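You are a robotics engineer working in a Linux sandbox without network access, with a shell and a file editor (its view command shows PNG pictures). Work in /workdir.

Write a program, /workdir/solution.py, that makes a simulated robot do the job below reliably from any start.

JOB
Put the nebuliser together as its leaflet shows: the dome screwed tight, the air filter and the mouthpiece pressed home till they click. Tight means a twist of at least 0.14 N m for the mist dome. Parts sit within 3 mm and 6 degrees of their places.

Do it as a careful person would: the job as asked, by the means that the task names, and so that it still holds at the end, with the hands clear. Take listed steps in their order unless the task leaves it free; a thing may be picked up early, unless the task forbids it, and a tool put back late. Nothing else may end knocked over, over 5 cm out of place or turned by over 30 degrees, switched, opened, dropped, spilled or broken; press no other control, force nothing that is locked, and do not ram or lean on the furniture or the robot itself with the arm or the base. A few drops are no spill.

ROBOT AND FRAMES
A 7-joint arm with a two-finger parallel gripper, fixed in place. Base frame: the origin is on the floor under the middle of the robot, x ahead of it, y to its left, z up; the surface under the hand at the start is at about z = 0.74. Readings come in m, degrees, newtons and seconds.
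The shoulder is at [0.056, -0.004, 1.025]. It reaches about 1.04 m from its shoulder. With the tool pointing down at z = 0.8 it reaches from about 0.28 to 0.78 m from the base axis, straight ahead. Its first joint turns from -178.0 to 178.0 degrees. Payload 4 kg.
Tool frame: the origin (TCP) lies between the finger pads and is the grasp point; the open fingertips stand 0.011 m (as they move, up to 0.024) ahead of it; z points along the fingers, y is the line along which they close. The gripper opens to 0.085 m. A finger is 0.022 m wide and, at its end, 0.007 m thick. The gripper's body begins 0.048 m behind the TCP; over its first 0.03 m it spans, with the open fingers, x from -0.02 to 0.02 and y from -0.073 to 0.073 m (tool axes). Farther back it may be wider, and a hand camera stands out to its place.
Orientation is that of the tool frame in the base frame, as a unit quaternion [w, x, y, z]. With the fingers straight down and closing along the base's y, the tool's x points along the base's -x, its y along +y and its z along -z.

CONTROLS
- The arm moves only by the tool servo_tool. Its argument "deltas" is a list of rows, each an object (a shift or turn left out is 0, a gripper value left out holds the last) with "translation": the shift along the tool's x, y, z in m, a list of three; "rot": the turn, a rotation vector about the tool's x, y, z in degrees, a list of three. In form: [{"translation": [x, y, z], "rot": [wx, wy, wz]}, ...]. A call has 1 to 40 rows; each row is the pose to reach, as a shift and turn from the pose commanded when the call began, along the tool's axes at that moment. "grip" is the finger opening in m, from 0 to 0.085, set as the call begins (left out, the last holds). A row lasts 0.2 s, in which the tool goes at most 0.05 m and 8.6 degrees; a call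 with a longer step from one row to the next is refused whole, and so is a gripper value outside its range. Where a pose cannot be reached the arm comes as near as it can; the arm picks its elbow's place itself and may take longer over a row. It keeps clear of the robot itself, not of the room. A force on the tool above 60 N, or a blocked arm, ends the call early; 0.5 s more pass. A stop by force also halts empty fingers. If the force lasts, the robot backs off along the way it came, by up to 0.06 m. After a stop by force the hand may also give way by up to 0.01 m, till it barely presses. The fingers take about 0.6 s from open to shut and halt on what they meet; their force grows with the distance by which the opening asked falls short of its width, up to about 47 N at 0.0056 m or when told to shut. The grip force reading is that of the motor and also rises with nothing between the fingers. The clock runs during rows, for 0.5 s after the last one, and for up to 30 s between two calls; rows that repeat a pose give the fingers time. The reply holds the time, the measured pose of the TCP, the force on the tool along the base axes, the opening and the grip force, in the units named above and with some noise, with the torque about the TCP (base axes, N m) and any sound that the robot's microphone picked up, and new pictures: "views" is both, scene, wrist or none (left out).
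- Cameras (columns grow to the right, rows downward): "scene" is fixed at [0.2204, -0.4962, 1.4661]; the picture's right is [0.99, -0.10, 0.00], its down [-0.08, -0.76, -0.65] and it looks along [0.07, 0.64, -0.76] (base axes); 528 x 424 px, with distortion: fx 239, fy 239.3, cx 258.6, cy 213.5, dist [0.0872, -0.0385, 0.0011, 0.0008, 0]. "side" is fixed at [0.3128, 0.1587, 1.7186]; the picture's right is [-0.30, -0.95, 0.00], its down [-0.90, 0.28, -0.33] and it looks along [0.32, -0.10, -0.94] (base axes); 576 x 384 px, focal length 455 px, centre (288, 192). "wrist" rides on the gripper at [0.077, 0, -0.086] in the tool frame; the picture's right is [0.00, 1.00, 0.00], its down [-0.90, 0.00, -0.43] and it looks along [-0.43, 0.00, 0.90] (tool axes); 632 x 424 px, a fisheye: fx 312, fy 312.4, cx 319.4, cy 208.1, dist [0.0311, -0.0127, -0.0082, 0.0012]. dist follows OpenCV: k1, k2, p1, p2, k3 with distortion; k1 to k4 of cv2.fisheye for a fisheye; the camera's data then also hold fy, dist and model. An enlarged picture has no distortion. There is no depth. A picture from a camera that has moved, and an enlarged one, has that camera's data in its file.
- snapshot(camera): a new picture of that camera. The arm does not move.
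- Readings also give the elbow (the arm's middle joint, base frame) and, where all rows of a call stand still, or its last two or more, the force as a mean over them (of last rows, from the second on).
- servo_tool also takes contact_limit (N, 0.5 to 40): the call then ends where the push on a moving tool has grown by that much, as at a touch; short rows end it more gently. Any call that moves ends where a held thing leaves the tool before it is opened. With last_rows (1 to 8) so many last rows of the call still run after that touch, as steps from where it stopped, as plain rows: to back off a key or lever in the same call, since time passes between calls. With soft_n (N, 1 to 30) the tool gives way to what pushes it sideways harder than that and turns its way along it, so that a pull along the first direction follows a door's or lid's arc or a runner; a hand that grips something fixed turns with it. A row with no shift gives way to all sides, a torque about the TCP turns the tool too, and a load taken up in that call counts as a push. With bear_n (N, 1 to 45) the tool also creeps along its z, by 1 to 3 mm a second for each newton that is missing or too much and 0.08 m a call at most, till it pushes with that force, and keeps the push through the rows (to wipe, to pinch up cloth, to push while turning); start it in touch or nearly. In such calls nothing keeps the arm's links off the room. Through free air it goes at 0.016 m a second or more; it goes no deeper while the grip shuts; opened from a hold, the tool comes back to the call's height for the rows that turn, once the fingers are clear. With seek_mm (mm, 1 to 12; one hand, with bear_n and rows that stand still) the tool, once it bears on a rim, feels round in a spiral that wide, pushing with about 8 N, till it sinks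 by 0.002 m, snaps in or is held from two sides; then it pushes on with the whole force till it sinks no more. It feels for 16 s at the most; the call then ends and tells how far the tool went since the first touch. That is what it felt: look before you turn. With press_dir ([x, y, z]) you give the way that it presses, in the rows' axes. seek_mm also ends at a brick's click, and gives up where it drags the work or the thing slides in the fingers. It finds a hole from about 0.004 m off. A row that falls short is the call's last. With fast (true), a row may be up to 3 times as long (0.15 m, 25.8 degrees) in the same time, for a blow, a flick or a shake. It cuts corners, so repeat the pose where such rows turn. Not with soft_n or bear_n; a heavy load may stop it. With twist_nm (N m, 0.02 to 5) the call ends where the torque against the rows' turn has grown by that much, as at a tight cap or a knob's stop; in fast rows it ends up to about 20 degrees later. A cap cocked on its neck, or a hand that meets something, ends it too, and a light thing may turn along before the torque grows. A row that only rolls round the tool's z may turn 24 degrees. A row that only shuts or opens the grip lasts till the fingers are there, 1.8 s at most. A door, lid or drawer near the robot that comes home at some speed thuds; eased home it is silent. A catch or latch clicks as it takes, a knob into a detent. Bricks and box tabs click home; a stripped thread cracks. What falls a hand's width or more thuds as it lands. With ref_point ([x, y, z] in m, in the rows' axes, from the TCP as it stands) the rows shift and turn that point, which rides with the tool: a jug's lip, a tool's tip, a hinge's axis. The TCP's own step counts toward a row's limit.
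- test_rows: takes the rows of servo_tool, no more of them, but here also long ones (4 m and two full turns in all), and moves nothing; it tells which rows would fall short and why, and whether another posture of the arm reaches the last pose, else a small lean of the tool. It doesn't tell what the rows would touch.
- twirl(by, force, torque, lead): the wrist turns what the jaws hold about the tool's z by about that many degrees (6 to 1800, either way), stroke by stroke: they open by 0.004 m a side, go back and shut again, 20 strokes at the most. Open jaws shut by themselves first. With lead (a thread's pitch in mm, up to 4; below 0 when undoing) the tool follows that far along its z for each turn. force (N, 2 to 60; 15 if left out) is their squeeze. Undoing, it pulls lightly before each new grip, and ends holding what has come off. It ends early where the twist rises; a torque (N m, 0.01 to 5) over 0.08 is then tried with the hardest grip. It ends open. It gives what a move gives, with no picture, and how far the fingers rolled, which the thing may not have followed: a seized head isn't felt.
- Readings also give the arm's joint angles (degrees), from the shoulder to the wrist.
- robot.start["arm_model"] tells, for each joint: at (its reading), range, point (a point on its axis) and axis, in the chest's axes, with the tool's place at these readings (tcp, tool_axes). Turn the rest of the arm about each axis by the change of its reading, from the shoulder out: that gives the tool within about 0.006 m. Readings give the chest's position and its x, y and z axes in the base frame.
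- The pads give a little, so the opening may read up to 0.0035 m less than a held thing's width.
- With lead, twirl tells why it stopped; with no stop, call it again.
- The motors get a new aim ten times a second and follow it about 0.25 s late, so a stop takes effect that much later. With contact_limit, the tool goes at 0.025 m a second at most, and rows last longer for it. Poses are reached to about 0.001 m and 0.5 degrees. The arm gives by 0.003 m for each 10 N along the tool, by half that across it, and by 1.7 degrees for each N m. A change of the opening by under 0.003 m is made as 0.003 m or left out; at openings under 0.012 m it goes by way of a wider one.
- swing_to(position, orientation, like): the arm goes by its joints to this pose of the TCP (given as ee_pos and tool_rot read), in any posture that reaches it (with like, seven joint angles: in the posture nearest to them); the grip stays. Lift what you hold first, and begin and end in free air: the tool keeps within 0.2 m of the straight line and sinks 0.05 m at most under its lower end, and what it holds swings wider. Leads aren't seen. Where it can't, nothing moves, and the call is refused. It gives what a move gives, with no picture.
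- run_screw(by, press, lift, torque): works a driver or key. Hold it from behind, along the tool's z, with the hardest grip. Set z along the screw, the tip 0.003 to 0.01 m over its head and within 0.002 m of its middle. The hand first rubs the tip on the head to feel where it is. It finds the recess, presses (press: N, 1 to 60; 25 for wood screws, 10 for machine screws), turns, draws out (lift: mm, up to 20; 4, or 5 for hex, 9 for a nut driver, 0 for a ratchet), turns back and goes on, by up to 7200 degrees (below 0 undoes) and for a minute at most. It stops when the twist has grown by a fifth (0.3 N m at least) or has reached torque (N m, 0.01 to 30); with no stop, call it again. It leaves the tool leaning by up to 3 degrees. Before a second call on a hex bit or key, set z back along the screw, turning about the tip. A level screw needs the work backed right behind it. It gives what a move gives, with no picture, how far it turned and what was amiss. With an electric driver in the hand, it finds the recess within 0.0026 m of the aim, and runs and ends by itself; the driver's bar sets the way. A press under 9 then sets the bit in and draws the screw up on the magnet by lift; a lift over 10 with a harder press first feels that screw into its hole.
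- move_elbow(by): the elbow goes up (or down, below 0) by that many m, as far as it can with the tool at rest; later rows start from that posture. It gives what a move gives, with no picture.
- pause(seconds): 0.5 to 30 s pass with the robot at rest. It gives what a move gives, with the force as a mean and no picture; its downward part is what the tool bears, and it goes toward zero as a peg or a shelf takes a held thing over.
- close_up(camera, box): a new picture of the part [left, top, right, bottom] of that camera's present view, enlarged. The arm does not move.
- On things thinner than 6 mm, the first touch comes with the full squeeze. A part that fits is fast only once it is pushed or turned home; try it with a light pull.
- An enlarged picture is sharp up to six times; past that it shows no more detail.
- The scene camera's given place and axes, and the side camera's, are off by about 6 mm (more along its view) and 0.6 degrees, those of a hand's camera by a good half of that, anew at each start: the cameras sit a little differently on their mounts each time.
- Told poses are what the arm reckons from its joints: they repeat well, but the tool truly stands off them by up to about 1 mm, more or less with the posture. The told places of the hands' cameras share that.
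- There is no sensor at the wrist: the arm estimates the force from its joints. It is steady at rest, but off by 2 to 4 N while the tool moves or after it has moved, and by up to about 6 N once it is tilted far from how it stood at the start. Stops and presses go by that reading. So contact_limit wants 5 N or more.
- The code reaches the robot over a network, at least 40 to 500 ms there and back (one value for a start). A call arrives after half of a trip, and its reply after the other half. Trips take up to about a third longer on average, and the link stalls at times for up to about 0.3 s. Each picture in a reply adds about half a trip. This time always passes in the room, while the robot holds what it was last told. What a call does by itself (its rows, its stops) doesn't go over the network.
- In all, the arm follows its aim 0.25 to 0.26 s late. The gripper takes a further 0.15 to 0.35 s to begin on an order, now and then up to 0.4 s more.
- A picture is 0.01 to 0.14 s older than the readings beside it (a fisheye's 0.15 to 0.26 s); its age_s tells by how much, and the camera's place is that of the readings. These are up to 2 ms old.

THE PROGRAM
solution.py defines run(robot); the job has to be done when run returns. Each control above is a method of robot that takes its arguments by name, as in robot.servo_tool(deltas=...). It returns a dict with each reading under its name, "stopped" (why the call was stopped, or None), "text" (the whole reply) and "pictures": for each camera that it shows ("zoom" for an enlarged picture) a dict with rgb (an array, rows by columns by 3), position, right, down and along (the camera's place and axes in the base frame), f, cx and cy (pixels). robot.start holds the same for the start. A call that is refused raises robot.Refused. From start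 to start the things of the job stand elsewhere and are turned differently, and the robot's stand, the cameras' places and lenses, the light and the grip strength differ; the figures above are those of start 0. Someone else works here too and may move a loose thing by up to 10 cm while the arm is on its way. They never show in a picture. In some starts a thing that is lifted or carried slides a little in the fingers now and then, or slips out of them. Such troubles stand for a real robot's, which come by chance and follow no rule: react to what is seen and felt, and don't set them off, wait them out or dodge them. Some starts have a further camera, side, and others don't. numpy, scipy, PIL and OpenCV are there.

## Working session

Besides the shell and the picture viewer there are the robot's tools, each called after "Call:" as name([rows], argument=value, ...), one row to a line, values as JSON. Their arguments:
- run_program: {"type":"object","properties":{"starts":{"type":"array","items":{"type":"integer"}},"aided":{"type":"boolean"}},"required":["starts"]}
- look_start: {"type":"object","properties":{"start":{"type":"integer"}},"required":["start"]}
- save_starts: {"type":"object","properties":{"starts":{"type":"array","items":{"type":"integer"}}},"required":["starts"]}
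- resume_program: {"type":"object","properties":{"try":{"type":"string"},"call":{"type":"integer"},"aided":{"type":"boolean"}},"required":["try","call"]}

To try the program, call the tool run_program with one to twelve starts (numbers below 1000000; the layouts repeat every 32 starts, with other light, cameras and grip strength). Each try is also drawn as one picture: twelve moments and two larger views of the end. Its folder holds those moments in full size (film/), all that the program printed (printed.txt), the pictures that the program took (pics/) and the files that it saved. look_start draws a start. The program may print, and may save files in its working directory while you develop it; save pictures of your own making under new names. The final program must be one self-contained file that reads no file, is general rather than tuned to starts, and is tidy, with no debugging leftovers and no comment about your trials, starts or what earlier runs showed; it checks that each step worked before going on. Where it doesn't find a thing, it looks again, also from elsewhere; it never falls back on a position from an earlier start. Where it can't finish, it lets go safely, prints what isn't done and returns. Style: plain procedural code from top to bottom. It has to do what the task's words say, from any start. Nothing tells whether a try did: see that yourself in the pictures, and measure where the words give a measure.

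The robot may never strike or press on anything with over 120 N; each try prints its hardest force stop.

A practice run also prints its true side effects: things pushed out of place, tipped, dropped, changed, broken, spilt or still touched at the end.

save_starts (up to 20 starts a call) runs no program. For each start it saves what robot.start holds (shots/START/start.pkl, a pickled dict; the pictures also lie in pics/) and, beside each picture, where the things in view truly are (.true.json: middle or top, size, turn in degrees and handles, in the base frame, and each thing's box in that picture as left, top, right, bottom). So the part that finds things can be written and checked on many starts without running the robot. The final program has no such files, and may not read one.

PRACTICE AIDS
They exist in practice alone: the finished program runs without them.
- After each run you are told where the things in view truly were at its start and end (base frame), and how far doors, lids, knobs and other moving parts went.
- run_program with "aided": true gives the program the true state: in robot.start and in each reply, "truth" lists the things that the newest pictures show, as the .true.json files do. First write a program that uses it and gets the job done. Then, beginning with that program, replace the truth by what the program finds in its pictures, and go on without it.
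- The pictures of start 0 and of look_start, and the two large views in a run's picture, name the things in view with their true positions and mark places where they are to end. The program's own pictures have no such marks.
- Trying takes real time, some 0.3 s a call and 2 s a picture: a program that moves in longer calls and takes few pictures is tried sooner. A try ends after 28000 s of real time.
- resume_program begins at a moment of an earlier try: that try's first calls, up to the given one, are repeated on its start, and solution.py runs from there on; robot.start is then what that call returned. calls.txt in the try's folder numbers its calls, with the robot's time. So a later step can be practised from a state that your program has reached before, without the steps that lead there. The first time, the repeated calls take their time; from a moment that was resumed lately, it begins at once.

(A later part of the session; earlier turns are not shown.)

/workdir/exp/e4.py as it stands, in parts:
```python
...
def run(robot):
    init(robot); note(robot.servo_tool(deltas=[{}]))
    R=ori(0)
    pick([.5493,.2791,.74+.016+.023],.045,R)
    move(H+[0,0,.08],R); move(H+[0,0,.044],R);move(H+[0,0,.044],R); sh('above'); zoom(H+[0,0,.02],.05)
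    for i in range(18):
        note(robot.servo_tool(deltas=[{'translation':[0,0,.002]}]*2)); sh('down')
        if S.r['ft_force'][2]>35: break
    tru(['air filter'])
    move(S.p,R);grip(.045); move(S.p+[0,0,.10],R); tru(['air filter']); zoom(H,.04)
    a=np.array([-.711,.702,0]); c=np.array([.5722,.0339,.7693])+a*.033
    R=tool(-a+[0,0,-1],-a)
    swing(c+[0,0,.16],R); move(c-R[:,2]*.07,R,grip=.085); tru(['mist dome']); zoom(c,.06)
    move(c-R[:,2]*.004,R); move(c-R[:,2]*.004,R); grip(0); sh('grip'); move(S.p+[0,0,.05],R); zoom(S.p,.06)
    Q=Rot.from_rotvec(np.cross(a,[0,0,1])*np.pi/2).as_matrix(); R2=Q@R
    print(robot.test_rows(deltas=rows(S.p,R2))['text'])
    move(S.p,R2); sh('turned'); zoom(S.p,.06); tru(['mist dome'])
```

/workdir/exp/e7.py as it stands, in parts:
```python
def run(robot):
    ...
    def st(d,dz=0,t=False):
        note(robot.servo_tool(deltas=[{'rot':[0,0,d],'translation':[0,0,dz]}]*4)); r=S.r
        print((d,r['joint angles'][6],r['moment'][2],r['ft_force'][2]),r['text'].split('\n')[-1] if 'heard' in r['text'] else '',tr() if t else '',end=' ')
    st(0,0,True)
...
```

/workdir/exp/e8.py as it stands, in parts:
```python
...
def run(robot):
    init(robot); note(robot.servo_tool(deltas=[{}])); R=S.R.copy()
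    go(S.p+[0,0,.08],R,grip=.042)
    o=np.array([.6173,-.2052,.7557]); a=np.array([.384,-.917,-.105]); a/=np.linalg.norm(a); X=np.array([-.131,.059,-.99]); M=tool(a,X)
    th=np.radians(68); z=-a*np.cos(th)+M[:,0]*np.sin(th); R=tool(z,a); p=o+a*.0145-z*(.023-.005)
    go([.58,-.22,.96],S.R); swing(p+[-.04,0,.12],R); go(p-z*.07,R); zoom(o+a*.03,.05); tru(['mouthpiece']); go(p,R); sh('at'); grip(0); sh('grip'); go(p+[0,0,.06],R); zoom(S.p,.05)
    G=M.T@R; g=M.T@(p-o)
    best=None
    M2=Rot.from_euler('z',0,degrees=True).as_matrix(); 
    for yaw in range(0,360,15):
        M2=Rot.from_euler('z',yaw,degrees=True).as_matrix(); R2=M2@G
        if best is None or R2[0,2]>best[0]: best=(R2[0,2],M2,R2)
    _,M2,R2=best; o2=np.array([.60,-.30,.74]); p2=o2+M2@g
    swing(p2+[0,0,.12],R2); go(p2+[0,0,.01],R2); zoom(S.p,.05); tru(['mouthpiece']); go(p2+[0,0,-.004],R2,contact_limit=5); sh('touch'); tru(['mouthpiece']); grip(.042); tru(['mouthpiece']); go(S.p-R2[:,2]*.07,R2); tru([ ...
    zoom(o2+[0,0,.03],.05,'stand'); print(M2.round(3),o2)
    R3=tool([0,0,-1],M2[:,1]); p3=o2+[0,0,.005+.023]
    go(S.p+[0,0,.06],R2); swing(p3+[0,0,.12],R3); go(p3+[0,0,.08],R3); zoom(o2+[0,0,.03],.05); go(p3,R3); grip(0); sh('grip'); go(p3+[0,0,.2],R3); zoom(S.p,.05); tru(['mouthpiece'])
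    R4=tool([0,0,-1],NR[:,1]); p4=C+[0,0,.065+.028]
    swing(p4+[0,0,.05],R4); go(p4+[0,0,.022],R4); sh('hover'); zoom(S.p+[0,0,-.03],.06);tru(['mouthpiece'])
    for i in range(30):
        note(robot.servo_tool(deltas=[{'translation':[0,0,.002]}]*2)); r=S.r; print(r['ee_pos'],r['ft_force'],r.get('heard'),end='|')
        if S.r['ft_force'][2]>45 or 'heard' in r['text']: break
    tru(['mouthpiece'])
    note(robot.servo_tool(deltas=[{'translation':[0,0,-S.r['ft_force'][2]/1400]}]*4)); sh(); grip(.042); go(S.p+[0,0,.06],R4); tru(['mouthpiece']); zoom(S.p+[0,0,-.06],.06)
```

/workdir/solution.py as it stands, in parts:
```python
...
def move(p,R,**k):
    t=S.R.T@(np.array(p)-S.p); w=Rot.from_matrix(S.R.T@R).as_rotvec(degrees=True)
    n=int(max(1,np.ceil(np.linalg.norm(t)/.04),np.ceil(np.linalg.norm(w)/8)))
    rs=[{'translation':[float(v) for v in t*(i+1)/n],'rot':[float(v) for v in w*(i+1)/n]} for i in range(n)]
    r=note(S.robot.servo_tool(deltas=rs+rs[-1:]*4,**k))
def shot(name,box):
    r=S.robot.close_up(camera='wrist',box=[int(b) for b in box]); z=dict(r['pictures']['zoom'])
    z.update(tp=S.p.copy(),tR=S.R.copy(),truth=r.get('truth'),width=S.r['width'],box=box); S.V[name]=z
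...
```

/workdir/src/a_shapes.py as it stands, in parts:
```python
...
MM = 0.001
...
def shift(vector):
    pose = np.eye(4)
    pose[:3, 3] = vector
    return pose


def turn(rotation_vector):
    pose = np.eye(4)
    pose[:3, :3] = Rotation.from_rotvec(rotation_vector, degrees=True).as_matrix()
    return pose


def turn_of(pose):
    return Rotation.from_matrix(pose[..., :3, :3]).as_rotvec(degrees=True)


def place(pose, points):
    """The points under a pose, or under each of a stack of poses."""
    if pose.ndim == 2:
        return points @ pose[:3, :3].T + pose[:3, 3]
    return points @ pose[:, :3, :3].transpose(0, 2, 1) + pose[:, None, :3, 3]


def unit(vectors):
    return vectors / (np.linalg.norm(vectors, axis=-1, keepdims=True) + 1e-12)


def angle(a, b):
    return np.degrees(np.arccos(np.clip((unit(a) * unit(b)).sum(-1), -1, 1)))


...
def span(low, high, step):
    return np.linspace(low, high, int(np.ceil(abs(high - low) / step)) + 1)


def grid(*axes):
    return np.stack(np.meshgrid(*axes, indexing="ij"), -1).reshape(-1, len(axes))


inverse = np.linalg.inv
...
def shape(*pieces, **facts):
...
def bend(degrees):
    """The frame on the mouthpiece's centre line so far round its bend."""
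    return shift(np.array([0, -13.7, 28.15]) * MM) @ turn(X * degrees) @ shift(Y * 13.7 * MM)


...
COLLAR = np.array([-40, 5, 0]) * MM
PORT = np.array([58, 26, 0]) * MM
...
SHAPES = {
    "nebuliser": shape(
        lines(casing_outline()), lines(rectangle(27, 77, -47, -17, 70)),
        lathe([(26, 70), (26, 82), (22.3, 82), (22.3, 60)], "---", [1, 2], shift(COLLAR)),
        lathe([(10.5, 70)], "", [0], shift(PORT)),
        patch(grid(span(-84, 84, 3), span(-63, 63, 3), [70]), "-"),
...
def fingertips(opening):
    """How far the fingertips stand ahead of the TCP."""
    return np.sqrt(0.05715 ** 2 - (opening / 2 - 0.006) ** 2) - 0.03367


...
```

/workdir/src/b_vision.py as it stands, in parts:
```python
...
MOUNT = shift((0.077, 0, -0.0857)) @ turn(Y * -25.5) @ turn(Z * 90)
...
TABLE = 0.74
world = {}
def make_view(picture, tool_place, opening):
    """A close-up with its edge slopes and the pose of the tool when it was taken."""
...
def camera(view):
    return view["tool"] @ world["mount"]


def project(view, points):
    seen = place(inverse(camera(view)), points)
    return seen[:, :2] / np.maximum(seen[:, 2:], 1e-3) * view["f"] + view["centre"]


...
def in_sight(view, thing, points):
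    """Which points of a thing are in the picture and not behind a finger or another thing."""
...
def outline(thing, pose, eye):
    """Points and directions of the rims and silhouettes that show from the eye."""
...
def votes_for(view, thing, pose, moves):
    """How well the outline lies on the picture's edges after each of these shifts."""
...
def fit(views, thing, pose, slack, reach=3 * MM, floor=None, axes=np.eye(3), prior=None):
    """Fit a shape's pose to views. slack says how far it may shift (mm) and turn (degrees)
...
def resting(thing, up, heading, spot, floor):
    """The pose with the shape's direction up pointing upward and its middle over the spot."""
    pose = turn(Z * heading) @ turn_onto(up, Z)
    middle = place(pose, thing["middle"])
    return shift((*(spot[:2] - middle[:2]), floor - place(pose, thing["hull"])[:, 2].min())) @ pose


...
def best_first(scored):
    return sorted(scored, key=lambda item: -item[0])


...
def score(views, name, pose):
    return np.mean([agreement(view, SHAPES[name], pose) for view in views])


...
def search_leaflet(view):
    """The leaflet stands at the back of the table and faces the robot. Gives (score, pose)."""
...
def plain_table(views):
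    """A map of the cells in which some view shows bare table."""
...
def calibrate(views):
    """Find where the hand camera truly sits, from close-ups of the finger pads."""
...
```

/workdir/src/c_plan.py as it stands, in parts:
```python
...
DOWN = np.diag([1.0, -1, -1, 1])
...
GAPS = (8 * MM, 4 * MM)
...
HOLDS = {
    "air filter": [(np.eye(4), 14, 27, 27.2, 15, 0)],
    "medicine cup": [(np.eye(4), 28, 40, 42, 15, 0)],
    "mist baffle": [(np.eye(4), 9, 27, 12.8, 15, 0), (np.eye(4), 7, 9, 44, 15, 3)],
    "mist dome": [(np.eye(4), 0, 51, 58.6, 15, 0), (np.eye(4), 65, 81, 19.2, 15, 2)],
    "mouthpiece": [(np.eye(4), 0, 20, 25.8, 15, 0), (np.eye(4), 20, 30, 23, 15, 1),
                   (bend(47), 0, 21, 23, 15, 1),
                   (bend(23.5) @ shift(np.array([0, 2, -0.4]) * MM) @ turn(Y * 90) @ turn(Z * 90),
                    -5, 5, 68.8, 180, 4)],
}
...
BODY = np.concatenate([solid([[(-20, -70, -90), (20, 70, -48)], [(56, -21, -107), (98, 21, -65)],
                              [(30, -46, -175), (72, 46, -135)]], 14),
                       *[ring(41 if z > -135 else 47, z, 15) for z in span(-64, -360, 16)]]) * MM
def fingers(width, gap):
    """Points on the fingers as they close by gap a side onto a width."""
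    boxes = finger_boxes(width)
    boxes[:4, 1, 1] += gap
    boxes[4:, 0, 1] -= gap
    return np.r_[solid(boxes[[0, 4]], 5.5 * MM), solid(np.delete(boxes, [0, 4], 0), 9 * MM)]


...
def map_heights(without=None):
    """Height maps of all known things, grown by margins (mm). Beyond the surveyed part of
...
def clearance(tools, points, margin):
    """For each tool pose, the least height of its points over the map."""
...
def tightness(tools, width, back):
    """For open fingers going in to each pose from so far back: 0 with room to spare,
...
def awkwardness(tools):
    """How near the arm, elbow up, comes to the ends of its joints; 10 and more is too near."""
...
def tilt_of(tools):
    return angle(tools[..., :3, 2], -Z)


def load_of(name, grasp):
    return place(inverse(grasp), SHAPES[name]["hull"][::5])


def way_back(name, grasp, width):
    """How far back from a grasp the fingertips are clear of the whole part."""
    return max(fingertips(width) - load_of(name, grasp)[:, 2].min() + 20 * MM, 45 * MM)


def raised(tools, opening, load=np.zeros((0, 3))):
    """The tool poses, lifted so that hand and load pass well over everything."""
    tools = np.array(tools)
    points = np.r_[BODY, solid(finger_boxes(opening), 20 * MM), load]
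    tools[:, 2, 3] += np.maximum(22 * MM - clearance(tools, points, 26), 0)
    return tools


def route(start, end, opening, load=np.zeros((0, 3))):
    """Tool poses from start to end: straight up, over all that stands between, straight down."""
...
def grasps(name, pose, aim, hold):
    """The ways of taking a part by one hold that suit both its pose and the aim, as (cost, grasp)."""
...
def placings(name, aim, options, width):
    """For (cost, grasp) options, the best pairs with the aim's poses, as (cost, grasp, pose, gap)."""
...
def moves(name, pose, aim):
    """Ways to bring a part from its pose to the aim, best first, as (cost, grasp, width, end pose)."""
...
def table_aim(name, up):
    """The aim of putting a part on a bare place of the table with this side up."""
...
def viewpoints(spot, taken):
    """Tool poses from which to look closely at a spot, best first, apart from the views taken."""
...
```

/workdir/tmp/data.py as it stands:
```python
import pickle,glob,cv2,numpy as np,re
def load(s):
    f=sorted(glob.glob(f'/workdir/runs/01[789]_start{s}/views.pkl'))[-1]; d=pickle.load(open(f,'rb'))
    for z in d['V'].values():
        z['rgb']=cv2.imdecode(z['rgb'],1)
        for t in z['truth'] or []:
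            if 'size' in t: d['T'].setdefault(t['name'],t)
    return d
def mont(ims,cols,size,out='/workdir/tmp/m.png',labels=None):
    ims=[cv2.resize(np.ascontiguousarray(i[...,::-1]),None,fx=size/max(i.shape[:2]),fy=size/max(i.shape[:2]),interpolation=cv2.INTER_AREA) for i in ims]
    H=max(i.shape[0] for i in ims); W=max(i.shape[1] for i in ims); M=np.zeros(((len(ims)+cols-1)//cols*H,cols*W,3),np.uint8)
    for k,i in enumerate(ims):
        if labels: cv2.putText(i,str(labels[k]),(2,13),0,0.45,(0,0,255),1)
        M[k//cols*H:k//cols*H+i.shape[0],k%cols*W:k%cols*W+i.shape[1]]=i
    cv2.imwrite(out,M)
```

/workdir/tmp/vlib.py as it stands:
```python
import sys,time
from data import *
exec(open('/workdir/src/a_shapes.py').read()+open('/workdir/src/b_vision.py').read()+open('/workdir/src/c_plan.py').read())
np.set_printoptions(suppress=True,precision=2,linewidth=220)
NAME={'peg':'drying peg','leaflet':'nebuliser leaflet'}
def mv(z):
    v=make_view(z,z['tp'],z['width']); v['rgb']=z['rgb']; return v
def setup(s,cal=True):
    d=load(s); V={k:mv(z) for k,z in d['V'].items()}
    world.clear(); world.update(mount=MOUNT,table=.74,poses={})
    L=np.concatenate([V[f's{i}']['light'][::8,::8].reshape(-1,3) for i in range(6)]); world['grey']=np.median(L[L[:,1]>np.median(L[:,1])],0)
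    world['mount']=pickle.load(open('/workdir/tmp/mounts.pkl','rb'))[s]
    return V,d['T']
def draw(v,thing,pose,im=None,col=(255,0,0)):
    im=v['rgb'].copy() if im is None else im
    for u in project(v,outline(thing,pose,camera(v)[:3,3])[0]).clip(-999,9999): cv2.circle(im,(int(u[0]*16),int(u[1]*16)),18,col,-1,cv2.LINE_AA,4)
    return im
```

View /workdir/tmp/m.png

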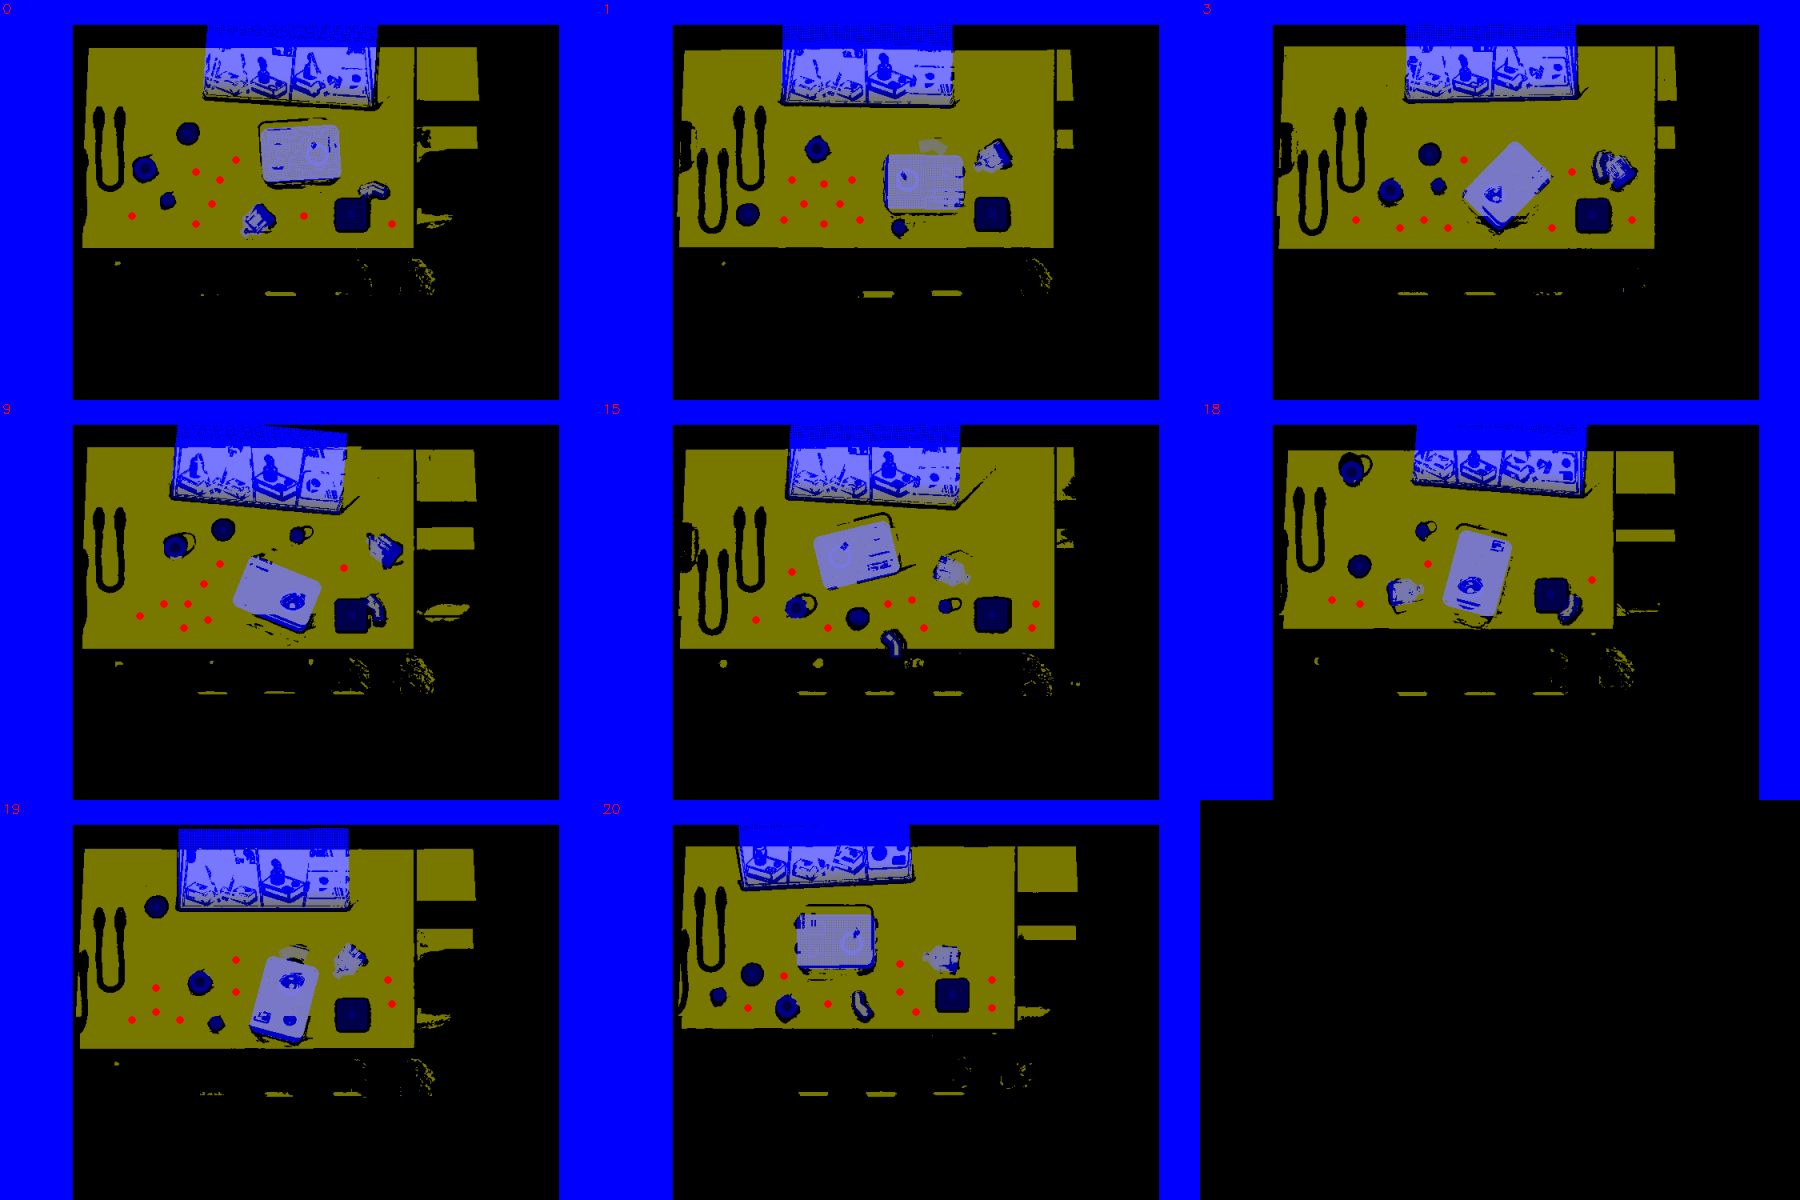

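```bash
cd /workdir; python - <<'E'
s=open('src/c_plan.py').read()
s=s.replace('''                   (bend(23.5) @ shift(np.array([0, 2, -0.4]) * MM) @ turn(Y * 90) @ turn(Z * 90),
                    -5, 5, 68.8, 180, 4)],''','''                   (bend(23.5) @ shift(Z * -1.8 * MM) @ turn(Y * 90) @ turn(Z * 90), -5, 5, 69.3, 180, 4)],''')
open('src/c_plan.py','w').write(s)
E
cat > src/d_arm.py <<'E'


# ---------------------------------------------------------------- the arm

HOME = shift((0.43, 0, 1.08)) @ turn(Y * -20) @ DOWN
HOME_JOINTS = [0, 0, 0, 100, 0, 60, 0]


def note(reply):
    """Keep what a reply tells about the arm."""
    tool = shift(reply["ee_pos"])
    tool[:3, :3] = Rotation.from_quat(np.roll(reply["tool_rot"], -1)).as_matrix()
    world.update(tool=tool, opening=reply["width"], joints=reply["joint angles"])
    return reply


def rows_to(tools):
    steps = inverse(world["tool"]) @ np.array(tools)
    return [{"translation": step[:3, 3].tolist(), "rot": turn_of(step).tolist()} for step in steps]


def between(start, end, step):
    """Poses on the straight way from start to end, the end included."""
    move, twist = end[:3, 3] - start[:3, 3], turn_of(inverse(start) @ end)
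    count = int(max(np.linalg.norm(move) / step, np.linalg.norm(twist) / 7)) + 1
    return [shift(move * share) @ start @ turn(twist * share) for share in np.arange(1, count + 1) / count]


def follow(robot, path, step=0.035, **options):
    """Move through the poses of a path and come to rest. Tells why it stopped short, if it did."""
    tools = [tool for start, end in zip([world["tool"], *path], path) for tool in between(start, end, step)]
    while tools:
        count = 16 if len(tools) > 19 else 19
        batch, tools = tools[:count], tools[count:]
        batch += [] if tools else batch[-1:] * 3
        batch = between(world["tool"], batch[0], 0.045)[:-1] + batch
        reply = note(robot.servo_tool(deltas=rows_to(batch), **options))
        if reply["stopped"]:
            return reply["stopped"]
    return None


def in_reach(robot, path):
    picked = np.linspace(0, len(path) - 1, min(len(path), 40)).round().astype(int)
    return "would fall short" not in robot.test_rows(deltas=rows_to(np.array(path)[picked]))


def travel(robot, end, load=np.zeros((0, 3))):
    """Go to a pose by way of free air. True if the tool got there."""
    if follow(robot, route(world["tool"], end, world["opening"], load)[1:]):
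        return False
    return np.linalg.norm(end[:3, 3] - world["tool"][:3, 3]) < 6 * MM


def creep(robot, end, limit):
    """Go straight to a pose, slowly at the last, unless the tool touches something first."""
    gone = np.linalg.norm(end[:3, 3] - world["tool"][:3, 3])
    near = shift((world["tool"][:3, 3] - end[:3, 3]) * min(14 * MM / gone, 1)) @ end
    return follow(robot, between(world["tool"], near, 5 * MM) + between(near, end, 1.5 * MM), contact_limit=limit)


def set_fingers(robot, opening):
    note(robot.servo_tool(deltas=[{}], grip=float(np.clip(opening, 0, 0.085))))
    return note(robot.servo_tool(deltas=[{}, {}]))["width"]


def swing_home(robot):
    """Rise, then take the posture that all plans start from."""
    above = world["tool"].copy()
    above[2, 3] = max(above[2, 3], 1.12)
    follow(robot, [above])
    orientation = np.roll(Rotation.from_matrix(HOME[:3, :3]).as_quat(), 1)
    note(robot.swing_to(position=HOME[:3, 3].tolist(), orientation=orientation.tolist(), like=HOME_JOINTS))


def close_up(robot, box):
    picture = robot.close_up(camera="wrist", box=[int(edge) for edge in box])["pictures"]["zoom"]
    view = make_view(picture, world["tool"][:3, 3], world["opening"])
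    world["tool"] = view["tool"]
    return view


def look_at(robot, spot, radius):
    """A close-up that shows everything within radius of a spot."""
    lens = world["lens"]
    seen = place(inverse(world["tool"] @ world["mount"]), spot)
    pixel = (lens["cx"], lens["cy"]) + lens["f"] * np.radians(angle(seen, Z)) * unit(seen[:2])
    half = np.clip(lens["f"] * radius / np.linalg.norm(seen), 53, 180)
    pixel = np.clip(pixel, half, np.array(lens["rgb"].shape[1::-1]) - half)
    return close_up(robot, [*(pixel - half), *(pixel + half)])


# ---------------------------------------------------------------- finding things

SURVEYS = [[(x, y, 20) for x, y in ((0.43, 0), (0.43, -0.28), (0.63, -0.28), (0.63, 0), (0.63, 0.28), (0.43, 0.28))],
           [(x, y, 10) for x, y in ((0.42, 0.3), (0.62, 0.3), (0.69, 0.1), (0.69, -0.1), (0.62, -0.3),
                                    (0.42, -0.3), (0.42, -0.1), (0.42, 0.1))]]


def overhead(x, y, tilt, height=1.08):
    return shift((x, y, height)) @ turn(Y * -tilt) @ DOWN


def middle_of(name, pose):
    return place(pose, SHAPES[name]["middle"])


def set_pose(name, pose):
    """Record where a thing is; what is fitted to the nebuliser goes along with it."""
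    if SHAPES[name]["round"] and abs(pose[2, 2]) < 0.99:
        up = pose[2, :3]
        pose = pose @ turn(Z * np.degrees(np.arctan2(up[1], up[0])))
    world["poses"][name] = pose
    if name == "nebuliser":
        world["poses"].update({part: seat_of(part) for part in world["fitted"]})


def get_ready(robot):
    """Calibrate the hand camera on the fingers and find the leaflet, which stands in the way."""
    world.update(poses={}, fitted=[], held=None, mount=MOUNT, lens=robot.start["pictures"]["wrist"])
    note(robot.start)
    swing_home(robot)
    follow(robot, [overhead(0.43, 0, 62)], grip=0.085)
    back_of_table = close_up(robot, [150, 0, 490, 340])
    follow(robot, [HOME, overhead(0.66, 0.15, 38, 1.06)])
    pads = [close_up(robot, [130, 220, 260, 390]), close_up(robot, [380, 220, 510, 390])]
    set_fingers(robot, 0.04)
    calibrate(pads + [close_up(robot, [220, 180, 420, 380])])
    set_fingers(robot, 0.085)
    set_pose("leaflet", search_leaflet(back_of_table)[1])


def survey(robot, stations):
    """Pictures of the whole table from above."""
    views = []
    for station in stations:
        if views or "heights" not in world:
            follow(robot, [overhead(*station)])
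        else:
            travel(robot, overhead(*station))
        views.append(close_up(robot, [195, 0, 445, 250]))
    light = np.concatenate([view["light"][::8, ::8].reshape(-1, 3) for view in views])
    world["grey"] = np.median(light[light[:, 1] > np.median(light[:, 1])], 0)
    world["plain"] = plain_table(views)
    return views


def sightings(views, name):
    """The likeliest few places of a thing in survey views, as (score, pose), best first."""
    found = []
    for view in views:
        lens = camera(view)
        ray = lens[:3, :3] @ np.r_[(np.array(view["light"].shape[1::-1]) / 2 - view["centre"]) / view["f"], 1]
        found += search([view], name, lens[:3, 3] + ray * (TABLE - lens[2, 3]) / ray[2], 0.2, TABLE, False)
        if name != "nebuliser" and "nebuliser" in world["poses"] and "surveyed" in world:
            found += search([view], name, world["poses"]["nebuliser"][:3, 3], 0.1, TABLE + 0.07, False)
    apart = []
    for rating, pose in best_first(found):
        if all(np.linalg.norm(middle_of(name, pose) - middle_of(name, other)) > 0.04 for _, other in apart):
            apart.append((rating, pose))
    return [(rating, pose) for rating, pose in apart[:3] if rating > 0.3]


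def floor_under(name, pose):
    """The height of the table or of the nebuliser's top if the thing rests there, else None."""
    lowest = place(pose, SHAPES[name]["hull"])[:, 2].min()
    return next((floor for floor in (TABLE, TABLE + 0.07) if abs(lowest - floor) < 3 * MM), None)


def inspect(robot, name, pose):
    """Look from two sides where a thing should be, and record its pose if it is there."""
    thing, spot, views = SHAPES[name], middle_of(name, pose), []
    if name == "nebuliser":
        spot = spot + Z * 0.03
    world["poses"][name] = pose
    map_heights()
    load = load_of(*world["held"][:2]) if world["held"] else np.zeros((0, 3))
    for _ in range(2):
        for tool in viewpoints(spot, views):
            if in_reach(robot, route(world["tool"], tool, world["opening"], load)) and travel(robot, tool, load):
                views.append(look_at(robot, spot, thing["size"] + 0.03))
                break
    if not views:
        return False
    floor = floor_under(name, pose)
    found = search(views, name, spot, 0.04, floor or TABLE)
    if name != "nebuliser":
        loose = fit(views, thing, pose, (5, 5, 5, 10, 10, 10), 4 * MM)
        found.append((score(views, name, loose) - 0.05, loose))
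    rating, pose = best_first(found)[0]
    if rating < 0.45:
        del world["poses"][name]
        return False
    set_pose(name, pose)
    return True


def find_all(robot, stations):
    """Survey the table for all loose things; doubtful sightings get a closer look."""
    views = survey(robot, stations)
    names = [name for name in SHAPES if name not in ["leaflet", *world["fitted"]]
             and not (world["held"] and name == world["held"][0])]
    doubtful = {}
    for name in names:
        world["poses"].pop(name, None)
    for name in names:
        found = sightings(views, name)
        if found:
            set_pose(name, found[0][1])
        if found and found[0][0] < 0.7:
            doubtful[name] = found
    world["surveyed"] = True
    for name, found in doubtful.items():
        any(inspect(robot, name, pose) for _, pose in found)


def locate(robot, name):
    """Look where a thing was last seen, then over the whole table, then so from elsewhere."""
    for stations in SURVEYS + [None]:
        if name in world["poses"] and inspect(robot, name, world["poses"][name]):
            return True
        if stations:
            find_all(robot, stations)
    return False
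E
cat > src/e_job.py <<'E'


# ---------------------------------------------------------------- the job

# In the leaflet's order. For each part: where its foot comes on the nebuliser, how high
# above that foot the fingers must stay, how far short of its seat it stops under a light
# touch, and how much less than its width the fingers are told.
PARTS = {
    "air filter": {"seat": PORT + Z * 56 * MM, "rim": 14 * MM, "short": 6 * MM, "squeeze": 8 * MM},
    "medicine cup": {"seat": COLLAR + Z * 56 * MM, "rim": 28 * MM, "short": 3 * MM, "squeeze": 3 * MM},
    "mist baffle": {"seat": COLLAR + Z * 89 * MM, "rim": 9 * MM, "short": 3 * MM, "squeeze": 8 * MM},
    "mist dome": {"seat": COLLAR + Z * 71 * MM, "rim": 10 * MM, "short": 9 * MM, "squeeze": 6 * MM},
    "mouthpiece": {"seat": COLLAR + Z * 136 * MM, "rim": 2 * MM, "short": 12 * MM, "squeeze": 8 * MM},
}
CLICKING = ("air filter", "mouthpiece")


def seat_of(name):
    return world["poses"]["nebuliser"] @ shift(PARTS[name]["seat"])


def off_seat(name):
    """How far a part is from its seat: sideways, upward, and in degrees."""
    offset = inverse(seat_of(name)) @ world["poses"][name]
    twist = angle(offset[:3, 2], Z) if SHAPES[name]["round"] else np.linalg.norm(turn_of(offset))
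    return np.linalg.norm(offset[:2, 3]), offset[2, 3], twist


def aims_for(name):
    """Where to bring a part: its seat, else upright on the table, else on its side there."""
    seat = seat_of(name)
    poses = np.array([seat @ turn(Z * heading) for heading in range(0, 360, 15 if SHAPES[name]["round"] else 360)])
    yield {"poses": poses, "costs": np.zeros(len(poses)), "floor": seat[2, 3] + PARTS[name]["rim"],
           "steepest": 23, "home": True}
    yield from table_aims(name)


def table_aims(name):
    for up in SHAPES[name]["rests"]:
        aim = table_aim(name, up)
        if up[2] > -0.9 and len(aim["poses"]):
            yield aim


def choose_move(robot, name, aims):
    """The best grasp that serves the first aim that can be served, as (grasp, width, gap)."""
    pose = world["poses"][name]
    map_heights(name)
    for aim in aims:
        tried = []
        for _, grasp, width, end in moves(name, pose, aim):
            tool, back = pose @ grasp, way_back(name, grasp, width)
            if any(np.abs(tool - a).max() + np.abs(end @ grasp - b).max() < 0.4 for a, b in tried):
                continue
            tried.append((tool, end @ grasp))
            gap = GAPS[min(tightness(tool[None], width, back)[0], 1)]
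            path = [*route(world["tool"], tool @ shift(-Z * back), width + 2 * gap),
                    *route(tool, end @ grasp, width, load_of(name, grasp))]
            if in_reach(robot, path):
                return grasp, width, gap
            if len(tried) > 10:
                break
    return None


def reach_for(robot, name, grasp, width, gap):
    """Bring the open fingers round a part, after a last look at it from just before them."""
    thing, pose = SHAPES[name], world["poses"][name]
    back = shift(-Z * way_back(name, grasp, width))
    map_heights()
    set_fingers(robot, width + 2 * gap)
    if not travel(robot, pose @ grasp @ back):
        return False
    view = look_at(robot, middle_of(name, pose), thing["size"] + 0.01)
    lean = 1e-4 if abs(pose[2, 2]) > 0.9999 else 1.5
    pose = fit([view], thing, pose, (2, 2, 1, lean, lean, 2), floor=floor_under(name, pose))
    if agreement(view, thing, pose) < 0.4:
        return False
    world["poses"][name] = pose
    follow(robot, [pose @ grasp @ back])
    for _ in range(2):
        creep(robot, pose @ grasp, 8)
        if np.linalg.norm((pose @ grasp - world["tool"])[:3, 3]) < 2 * MM:
            return True
    follow(robot, [pose @ grasp @ back])
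    return False


def let_go(robot, name, grasp, width, gap):
    set_fingers(robot, width + 2 * gap)
    world["held"] = None
    world["poses"][name] = world["tool"] @ inverse(grasp)
    away = world["tool"] @ shift(-Z * way_back(name, grasp, width))
    follow(robot, [away], 0.015)


def holding(width):
    return width - 6 * MM < world["opening"] < width + 3 * MM


def pick_up(robot, name, grasp, width, gap):
    if not reach_for(robot, name, grasp, width, gap):
        return False
    set_fingers(robot, width - PARTS[name]["squeeze"])
    if not holding(width):
        let_go(robot, name, grasp, width, gap)
        return False
    world["held"] = (name, grasp, width, gap, world["poses"].pop(name))
    follow(robot, [shift(Z * 15 * MM) @ world["tool"]], 5 * MM)
    return True


def see_in_hand(view, name, grasp):
    """The grasp as the picture shows it, or None if the part is not between the fingers."""
    thing, tool = SHAPES[name], view["tool"]
    moves_in_pads = grid(span(-14, 14, 1), [0], span(-8, 20, 1)) * MM @ tool[:3, :3].T
    pad = shift(Z * (fingertips(view["opening"]) - 12 * MM))
    found = []
    for lean in (0, -10, 10, -20, 20, -35, 35):
        pose = tool @ pad @ turn(Y * lean) @ inverse(pad) @ inverse(grasp)
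        slid = shift(moves_in_pads[votes_for(view, thing, pose, moves_in_pads).argmax()]) @ pose
        for start in [pose, slid][abs(lean) > 0:]:
            fitted = fit([view], thing, start, (2, 0.3, 2, 0.5, 3, 0.5), 2 * MM, axes=tool[:3, :3])
            found.append((agreement(view, thing, fitted) + 0.05 * (start is pose), fitted))
    rating, pose = best_first(found)[0]
    return inverse(pose) @ tool if rating > 0.35 else None


def choose_end(robot, name, grasp, width, aims):
    """For the part as it is held, the best pose at the first aim that can be served."""
    for aim in aims:
        tool = aim["poses"][0] @ grasp
        if tilt_of(tool) > aim["steepest"] + 6 or place(tool, fingers(width, 0))[:, 2].min() < aim["floor"] - MM:
            continue
        for _, _, end, gap in placings(name, aim, [(0, grasp)], width)[:8]:
            if in_reach(robot, route(world["tool"], end @ grasp, width, load_of(name, grasp))):
                return end, gap, aim["home"]
    return None


def press_home(robot, name, grasp):
    """Push straight down, harder step by step, till the part clicks. Then ease off."""
    start = world["tool"][2, 3]
    rest = note(robot.pause(seconds=0.5))["mean force"][2]
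    asked, clicked, force = 0, False, 0
    while not clicked and force < 46 and asked < 0.06:
        rows = rows_to([shift(-Z * share * 3 * MM) @ world["tool"] for share in (0.5, 1, 1, 1)])
        reply = note(robot.servo_tool(deltas=rows))
        asked += 3 * MM
        clicked, force = "snap" in reply["text"], reply["ft_force"][2] - rest
    follow(robot, [shift(Z * max(asked - start + world["tool"][2, 3], 0)) @ world["tool"]], 5 * MM)
    return clicked


def deliver(robot, aims_of):
    """Carry the held part to the first aim that can be served, put it there and let go."""
    name, grasp, width, gap, origin = world["held"]
    thing = SHAPES[name]
    for attempt in range(7):
        map_heights()
        choice = choose_end(robot, name, grasp, width, aims_of(name) if attempt < 4 else table_aims(name))
        end, gap, home = choice or (origin, gap, False)
        load = load_of(name, grasp)
        travel(robot, raised([end @ grasp], width, load)[0], load)
        spot = (place(end, thing["middle"]) + place(world["tool"] @ inverse(grasp), thing["middle"])) / 2
        view = look_at(robot, spot, 0.09 if home else 0.06)
        seen = see_in_hand(view, name, grasp) if holding(width) else None
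        if seen is None:
            break
        slid = np.linalg.norm(turn_of(inverse(grasp) @ seen)) > 5 or np.abs(seen - grasp)[:3, 3].max() > 5 * MM
        grasp = seen
        world["held"] = (name, grasp, width, gap, origin)
        if slid:
            continue
        if home:
            before = world["poses"]["nebuliser"]
            world["poses"][name] = view["tool"] @ inverse(grasp)
            after = fit([view], SHAPES["nebuliser"], before, (3, 3, 1.5, 0.2, 0.2, 1.5))
            rating = agreement(view, SHAPES["nebuliser"], after)
            del world["poses"][name]
            if rating < 0.2:
                if not locate(robot, "nebuliser"):
                    aims_of = table_aims
                continue
            set_pose("nebuliser", after)
            end = after @ inverse(before) @ end
        tool = end @ grasp
        follow(robot, [shift(Z * (world["tool"] - tool)[2, 3]) @ tool])
        short = PARTS[name]["short"] if home else 3 * MM
        for _ in range(2):
            creep(robot, shift(-Z * 2 * MM) @ tool, 6)
            if world["tool"][2, 3] < tool[2, 3] + short:
                break
        else:
            follow(robot, [shift(Z * 0.03) @ world["tool"]], 0.01)
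            continue
        clicked = home and name in CLICKING and press_home(robot, name, grasp)
        let_go(robot, name, grasp, width, gap)
        return clicked
    world["held"] = None
    return False


def screw_dome(robot):
    """Screw the dome down from where it rests on the collar. True once it is tight."""
    name, width = "mist dome", 58.6 * MM
    world["poses"][name] = seat_of(name) @ shift(Z * off_seat(name)[1])
    spins = np.array([shift(Z * 0.04) @ turn(Z * spin) @ DOWN for spin in range(0, 360, 15)])
    grasp = spins[awkwardness(world["poses"][name] @ spins).argmin()]
    if not reach_for(robot, name, grasp, width, 6 * MM):
        return False
    reply = note(robot.twirl(by=1000, force=15, torque=0.2, lead=3))
    print(reply["text"])
    tight = False
    if "twist" in reply["text"]:
        level = seat_of(name) @ grasp
        level[:3, :3] = world["tool"][:3, :3]
        set_fingers(robot, width + 12 * MM)
        creep(robot, level, 8)
        set_fingers(robot, width - 8 * MM)
        reply = note(robot.servo_tool(deltas=[{"rot": [0, 0, degrees]} for degrees in range(1, 16)], twist_nm=0.35))
        print(reply["text"])
        tight = True
    let_go(robot, name, inverse(seat_of(name)) @ world["tool"], width, 6 * MM)
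    return tight


def fit_part(robot, name):
    """Bring one part to its seat, by way of the table where one grasp will not do."""
    fast = name not in CLICKING + ("mist dome",)
    for _ in range(12):
        if not locate(robot, name):
            return False
        aside, above, twist = off_seat(name)
        if aside < 3 * MM and abs(above) < 3 * MM and twist < 5 and fast:
            return True
        if name == "mist dome" and aside < 3 * MM and -3 * MM < above < 10 * MM and twist < 5:
            fast = screw_dome(robot)
            continue
        move = choose_move(robot, name, aims_for(name))
        if move is None:
            return False
        if pick_up(robot, name, *move):
            fast = deliver(robot, aims_for) or name not in CLICKING + ("mist dome",)
    return False


def run(robot):
    get_ready(robot)
    find_all(robot, SURVEYS[0])
    if locate(robot, "nebuliser"):
        for name in PARTS:
            if not fit_part(robot, name):
                break
            world["fitted"].append(name)
    map_heights()
    travel(robot, HOME)
    missing = [name for name in PARTS if name not in world["fitted"]]
    print("Not done: " + ", ".join(missing) if missing else "The nebuliser is assembled.")
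E
cat > src/z_dev.py <<'E'


# ================= DEV WRAPPER =================
import time as _t, pickle as _pk
np.set_printoptions(suppress=True, precision=1, linewidth=200)
_N = {"n": 0, "depth": 0, "truth": None}
def _p(*a): print("  " * _N["depth"] + " ".join(str(x) for x in a))
def _fmt(v):
    if isinstance(v, np.ndarray) and v.shape == (4, 4):
        return f"<{v[:3,3]*1000} z{np.round(v[:3,2],2).tolist()} x{np.round(v[:3,0],2).tolist()}>"
    if isinstance(v, (tuple, list)): return "(" + ",".join(_fmt(x) for x in v[:5]) + ")"
    if isinstance(v, (float, np.floating)): return f"{v:.4f}"
    if isinstance(v, (str, bool, int, np.bool_)) or v is None: return str(v)
    return "."
def _wrap(fn):
    f = globals()[fn]
    def g(*a, **k):
        t = _t.process_time(); _p(">", fn, *[x for x in a if isinstance(x, str)]); _N["depth"] += 1
        try: r = f(*a, **k)
        finally: _N["depth"] -= 1
        _p("<", fn, _fmt(r), f"{_t.process_time()-t:.0f}s"); return r
    globals()[fn] = g
for _f in "get_ready find_all inspect choose_move reach_for pick_up choose_end press_home deliver screw_dome fit_part see_in_hand off_seat sightings".split(): _wrap(_f)
_agreement = agreement
def _save(view, thing, pose, tag):
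    im = np.clip(np.exp(view["light"]) - 8, 0, 255).astype(np.uint8).copy()
    pts = outline(thing, pose, camera(view)[:3, 3])[0]; sh = in_sight(view, thing, pts)
    for u, s in zip(project(view, pts).clip(-999, 9999), sh):
        cv2.circle(im, (int(u[0] * 16), int(u[1] * 16)), 16, (255, 0, 0) if s else (0, 0, 255), -1, cv2.LINE_AA, 4)
    _N["n"] += 1; cv2.imwrite(f"d{_N['n']:03d}_{tag.replace(' ','_')}.jpg", im[..., ::-1])
def agreement(view, thing, pose):
    import sys
    r = _agreement(view, thing, pose); who = sys._getframe(1).f_code.co_name
    if who in ("reach_for", "deliver"): _save(view, thing, pose, who); _p(who, f"agree {r:.2f} pic {_N['n']}", _fmt(pose))
    return r
_see = see_in_hand
def see_in_hand(view, name, grasp):
    r = _see(view, name, grasp); g = grasp if r is None else r
    _save(view, SHAPES[name], view["tool"] @ inverse(g), "hand")
    d = inverse(g) @ grasp
    _p("hand", f"agree {_agreement(view, SHAPES[name], view['tool'] @ inverse(g)):.2f} pic {_N['n']} moved", (place(inverse(g), SHAPES[name]['middle']) - place(inverse(grasp), SHAPES[name]['middle'])) * 1000, turn_of(d)); return r
_search = search
def search(views, name, centre, radius, floor, thorough=True):
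    r = _search(views, name, centre, radius, floor, thorough)
    if thorough: _N["views"] = views; _p("search", f"{r[0][0]:.2f}")
    return r
_inspect = inspect
def inspect(robot, name, pose):
    r = _inspect(robot, name, pose); pose = world["poses"].get(name, pose)
    for v in _N["views"]: _save(v, SHAPES[name], pose, name)
    _p("seen", name, f"{score(_N['views'], name, pose):.2f} pic {_N['n']}", _fmt(pose), "mid", middle_of(name, pose) * 1000); return r
class _R:
    def __init__(s, r): s.r = r; s.start = r.start; s.Refused = r.Refused; s.n = 0
    def __getattr__(s, k):
        def f(**a):
            r = getattr(s.r, k)(**a); s.n += 1
            if k == "test_rows":
                if "would fall short" in r: _p("! test", str(r["would fall short"])[:160])
            elif "ee_pos" in r and (r.get("stopped") or "heard" in r["text"] or "contact_limit" in a or "short" in r["text"] or k != "servo_tool" or abs(r["ft_force"][2]) > 9) and k != "close_up":
                _p("!", s.n, k, r["ee_pos"], "F", r["ft_force"], "w", r["width"], "q", [round(q) for q in r["joint angles"]], str(r.get("stopped"))[:70], [l for l in r["text"].split("\n") if "heard" in l or "short" in l])
            return r
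        return f
_run = run
def run(robot):
    _run(_R(robot))
E
cat > build.sh <<'E'
#!/bin/bash
cd /workdir; cat src/[a-e]_*.py > solution.py; [ "$1" = dev ] && cat src/z_dev.py >> solution.py; python -m pyflakes solution.py 2>/dev/null; wc -l solution.py
E
chmod +x build.sh; ./build.sh dev
cd tmp; sed -i "s#exec(.*#exec(''.join(open(f).read() for f in sorted(glob.glob('/workdir/src/[a-e]_*.py'))))#" vlib.py
cat > t9.py <<'E'
from vlib import *
cv2.setNumThreads(1)
for s in map(int,sys.argv[1:]):
    V,T=setup(s); world['poses']=pickle.load(open(f'poses{s}.pkl','rb')); world['plain']=plain_table([V[f's{i}'] for i in range(6)]); world['fitted']=[]
    b=world['poses']['mist baffle']; world['poses']['mist baffle']=resting(SHAPES['mist baffle'],Z,0,np.array(T['mist baffle']['centre']),TABLE)
    line=f'{s:2d}'; t0=time.time()
    for name in PARTS:
        set_pose(name,world['poses'][name]); line+=f' |{name[-3:]}'
        for k in range(4):
            map_heights(name); pose=world['poses'][name]
            for n,aim in enumerate(aims_for(name)):
                M=moves(name,pose,aim)
                if M: break
            if not M: line+=' NONE'; break
            c,g,w,e=M[0]; lv=tightness((pose@g)[None],w,way_back(name,g,w))[0]
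            line+=f' {"HSLL"[n]}{c:.1f}(w{w*1000:.0f} {tilt_of(pose@g):.0f}/{tilt_of(e@g):.0f}{"t"*lv})'; set_pose(name,e)
            if aim['home']: break
        world['poses'][name]=seat_of(name)
    print(line,f'{time.time()-t0:.0f}s',flush=True)
E
export OMP_NUM_THREADS=1; python t9.py 0 1
```

```text
1384 solution.py
 0 |ter H1.2(w27 0/0) |cup H1.7(w42 10/10) |fle H1.4(w13 20/20) |ome S2.0(w59 40/50) H0.3(w59 10/10) |ece L0.8(w26 7/6) L0.3(w26 14/14) L0.3(w26 14/14) L0.3(w26 14/14) 9s
 1 |ter H1.2(w27 0/0) |cup H1.6(w42 10/10) |fle H0.8(w13 0/0) |ome L0.9(w59 10/10) S2.0(w59 40/50) H0.1(w59 0/0) |ece NONE 5s
```

```bash
cd /workdir/tmp; cat > t10.py <<'E'
from vlib import *
s=int(sys.argv[1]); k=int(sys.argv[2])
V,T=setup(s); world['poses']=pickle.load(open(f'poses{s}.pkl','rb')); world['plain']=plain_table([V[f's{i}'] for i in range(6)]); world['fitted']=[]
name='mouthpiece'
for n in list(PARTS)[:4]: world['poses'][n]=seat_of(n)
map_heights(name); pose=world['poses'][name]; aim=list(aims_for(name))[k]
print(pose, place(inverse(world['poses']['nebuliser']),middle_of(name,pose))*1000)
for hold in HOLDS[name]:
    O=grasps(name,pose,aim,hold); print('hold',hold[1:],len(O)); w=hold[3]*MM
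    for c,g in sorted(O,key=lambda o:o[0])[:12]:
        t=(pose@g)[None]; print('  %.1f'%c,g[:3,3]*1000,g[:3,2],'tilts %.0f %.0f'%(tilt_of(t[0]),tilt_of(aim['poses'][0]@g)),'awk',awkwardness(t),tightness(t,w,.05),'fing',clearance(t,fingers(w,.004),2)*1000,'body',clearance(t,BODY,6)*1000)
E
export OMP_NUM_THREADS=1; python t10.py 0 1; python t10.py 1 2; python t10.py 1 3
```

```text
[[-0.12  0.92  0.37  0.62]
 [ 0.04  0.38 -0.92 -0.2 ]
 [-0.99 -0.1  -0.08  0.75]
 [ 0.    0.    0.    1.  ]] [-178.59  105.47   13.58]
hold (0, 20, 25.8, 15, 0) 2
  3.7 [-17.68   0.    24.82] [ 0.87  0.   -0.5 ] tilts 35 60 awk [23.57] [0] fing [2.92] body [25.79]
  3.7 [-17.68   0.    24.82] [ 0.87 -0.   -0.5 ] tilts 35 60 awk [24.2] [0] fing [2.92] body [51.53]
hold (20, 30, 23, 15, 1) 0
hold (0, 21, 23, 15, 1) 0
hold (-5, 5, 69.3, 180, 4) 0
[[-0.06  0.98  0.19  0.73]
 [ 0.06  0.19 -0.98 -0.1 ]
 [-1.   -0.05 -0.07  0.76]
 [ 0.    0.    0.    1.  ]] [25.6  85.58 13.67]
hold (0, 20, 25.8, 15, 0) 0
hold (20, 30, 23, 15, 1) 0
hold (0, 21, 23, 15, 1) 0
hold (-5, 5, 69.3, 180, 4) 0
[[-0.06  0.98  0.19  0.73]
 [ 0.06  0.19 -0.98 -0.1 ]
 [-1.   -0.05 -0.07  0.76]
 [ 0.    0.    0.    1.  ]] [25.6  85.58 13.67]
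hold (0, 20, 25.8, 15, 0) 106
  0.2 [-14.37   0.     4.77] [0.94 0.   0.34] tilts 16 14 awk [0.42] [2] fing [-64.81] body [-59.94]
  0.2 [-14.37   0.     4.77] [ 0.94 -0.    0.34] tilts 16 14 awk [0.51] [2] fing [-64.81] body [-59.94]
  0.2 [-15.76   0.     4.26] [0.94 0.   0.34] tilts 16 14 awk [0.42] [2] fing [-63.39] body [-58.52]
  0.2 [-15.76   0.     4.26] [ 0.94 -0.    0.34] tilts 16 14 awk [0.51] [2] fing [-63.39] body [-58.52]
  0.3 [-13.8   0.   10. ] [ 1.  0. -0.] tilts 5 6 awk [0.81] [2] fing [-63.7] body [-5.37]
  0.3 [-13.8   0.   10. ] [ 1. -0. -0.] tilts 5 6 awk [1.11] [2] fing [-63.7] body [-5.37]
  0.3 [-13.6   0.    7.6] [0.98 0.   0.17] tilts 7 4 awk [0.55] [2] fing [-64.67] body [-46.22]
  0.3 [-13.6   0.    7.6] [ 0.98 -0.    0.17] tilts 7 4 awk [0.77] [2] fing [-64.67] body [-46.22]
  0.3 [-15.29   0.    10.  ] [ 1.  0. -0.] tilts 5 6 awk [0.81] [2] fing [-62.22] body [-3.88]
  0.3 [-15.29   0.    10.  ] [ 1. -0. -0.] tilts 5 6 awk [1.12] [2] fing [-62.22] body [-3.88]
  0.3 [-15.06   0.     7.34] [0.98 0.   0.17] tilts 7 4 awk [0.55] [2] fing [-63.2] body [-44.75]
  0.3 [-15.06   0.     7.34] [ 0.98 -0.    0.17] tilts 7 4 awk [0.77] [2] fing [-63.2] body [-44.75]
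hold (20, 30, 23, 15, 1) 0
hold (0, 21, 23, 15, 1) 0
hold (-5, 5, 69.3, 180, 4) 60
  4.3 [-8.01 -4.09 30.37] [1. 0. 0.] tilts 5 6 awk [12.16] [2] fing [-47.62] body [-37.14]
  4.3 [-8.01 -4.09 30.37] [ 1. -0.  0.] tilts 5 6 awk [0.8] [2] fing [-47.62] body [-2.2]
  4.4 [-9.35 -1.93 31.3 ] [0.98 0.16 0.07] tilts 6 9 awk [11.51] [2] fing [-37.24] body [-53.23]
  4.4 [-9.35 -1.93 31.3 ] [0.98 0.16 0.07] tilts 6 9 awk [0.17] [2] fing [-37.24] body [-4.66]
  4.5 [-10.29   0.05  32.17] [0.94 0.31 0.14] tilts 16 18 awk [11.32] [2] fing [-39.32] body [-69.43]
  4.5 [-10.29   0.05  32.17] [0.94 0.31 0.14] tilts 16 18 awk [0.] [2] fing [-39.32] body [-8.88]
  4.6 [-9.7  -0.71 31.83] [ 0.98 -0.16 -0.07] tilts 14 14 awk [24.07] [2] fing [2.82] body [-12.91]
  4.6 [-9.7  -0.71 31.83] [ 0.98 -0.16 -0.07] tilts 14 14 awk [12.71] [1] fing [2.82] body [23.72]
  4.7 [-10.04  -2.52  31.05] [ 0.98 -0.16 -0.07] tilts 14 14 awk [24.02] [2] fing [-21.2] body [-14.36]
  4.7 [-10.04  -2.52  31.05] [ 0.98 -0.16 -0.07] tilts 14 14 awk [12.66] [2] fing [-21.2] body [24.21]
  4.7 [-10.98  -0.42  31.96] [1. 0. 0.] tilts 5 6 awk [12.24] [2] fing [-23.2] body [-32.53]
  4.7 [-10.98  -0.42  31.96] [ 1. -0.  0.] tilts 5 6 awk [0.88] [2] fing [-23.2] body [0.48]
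```

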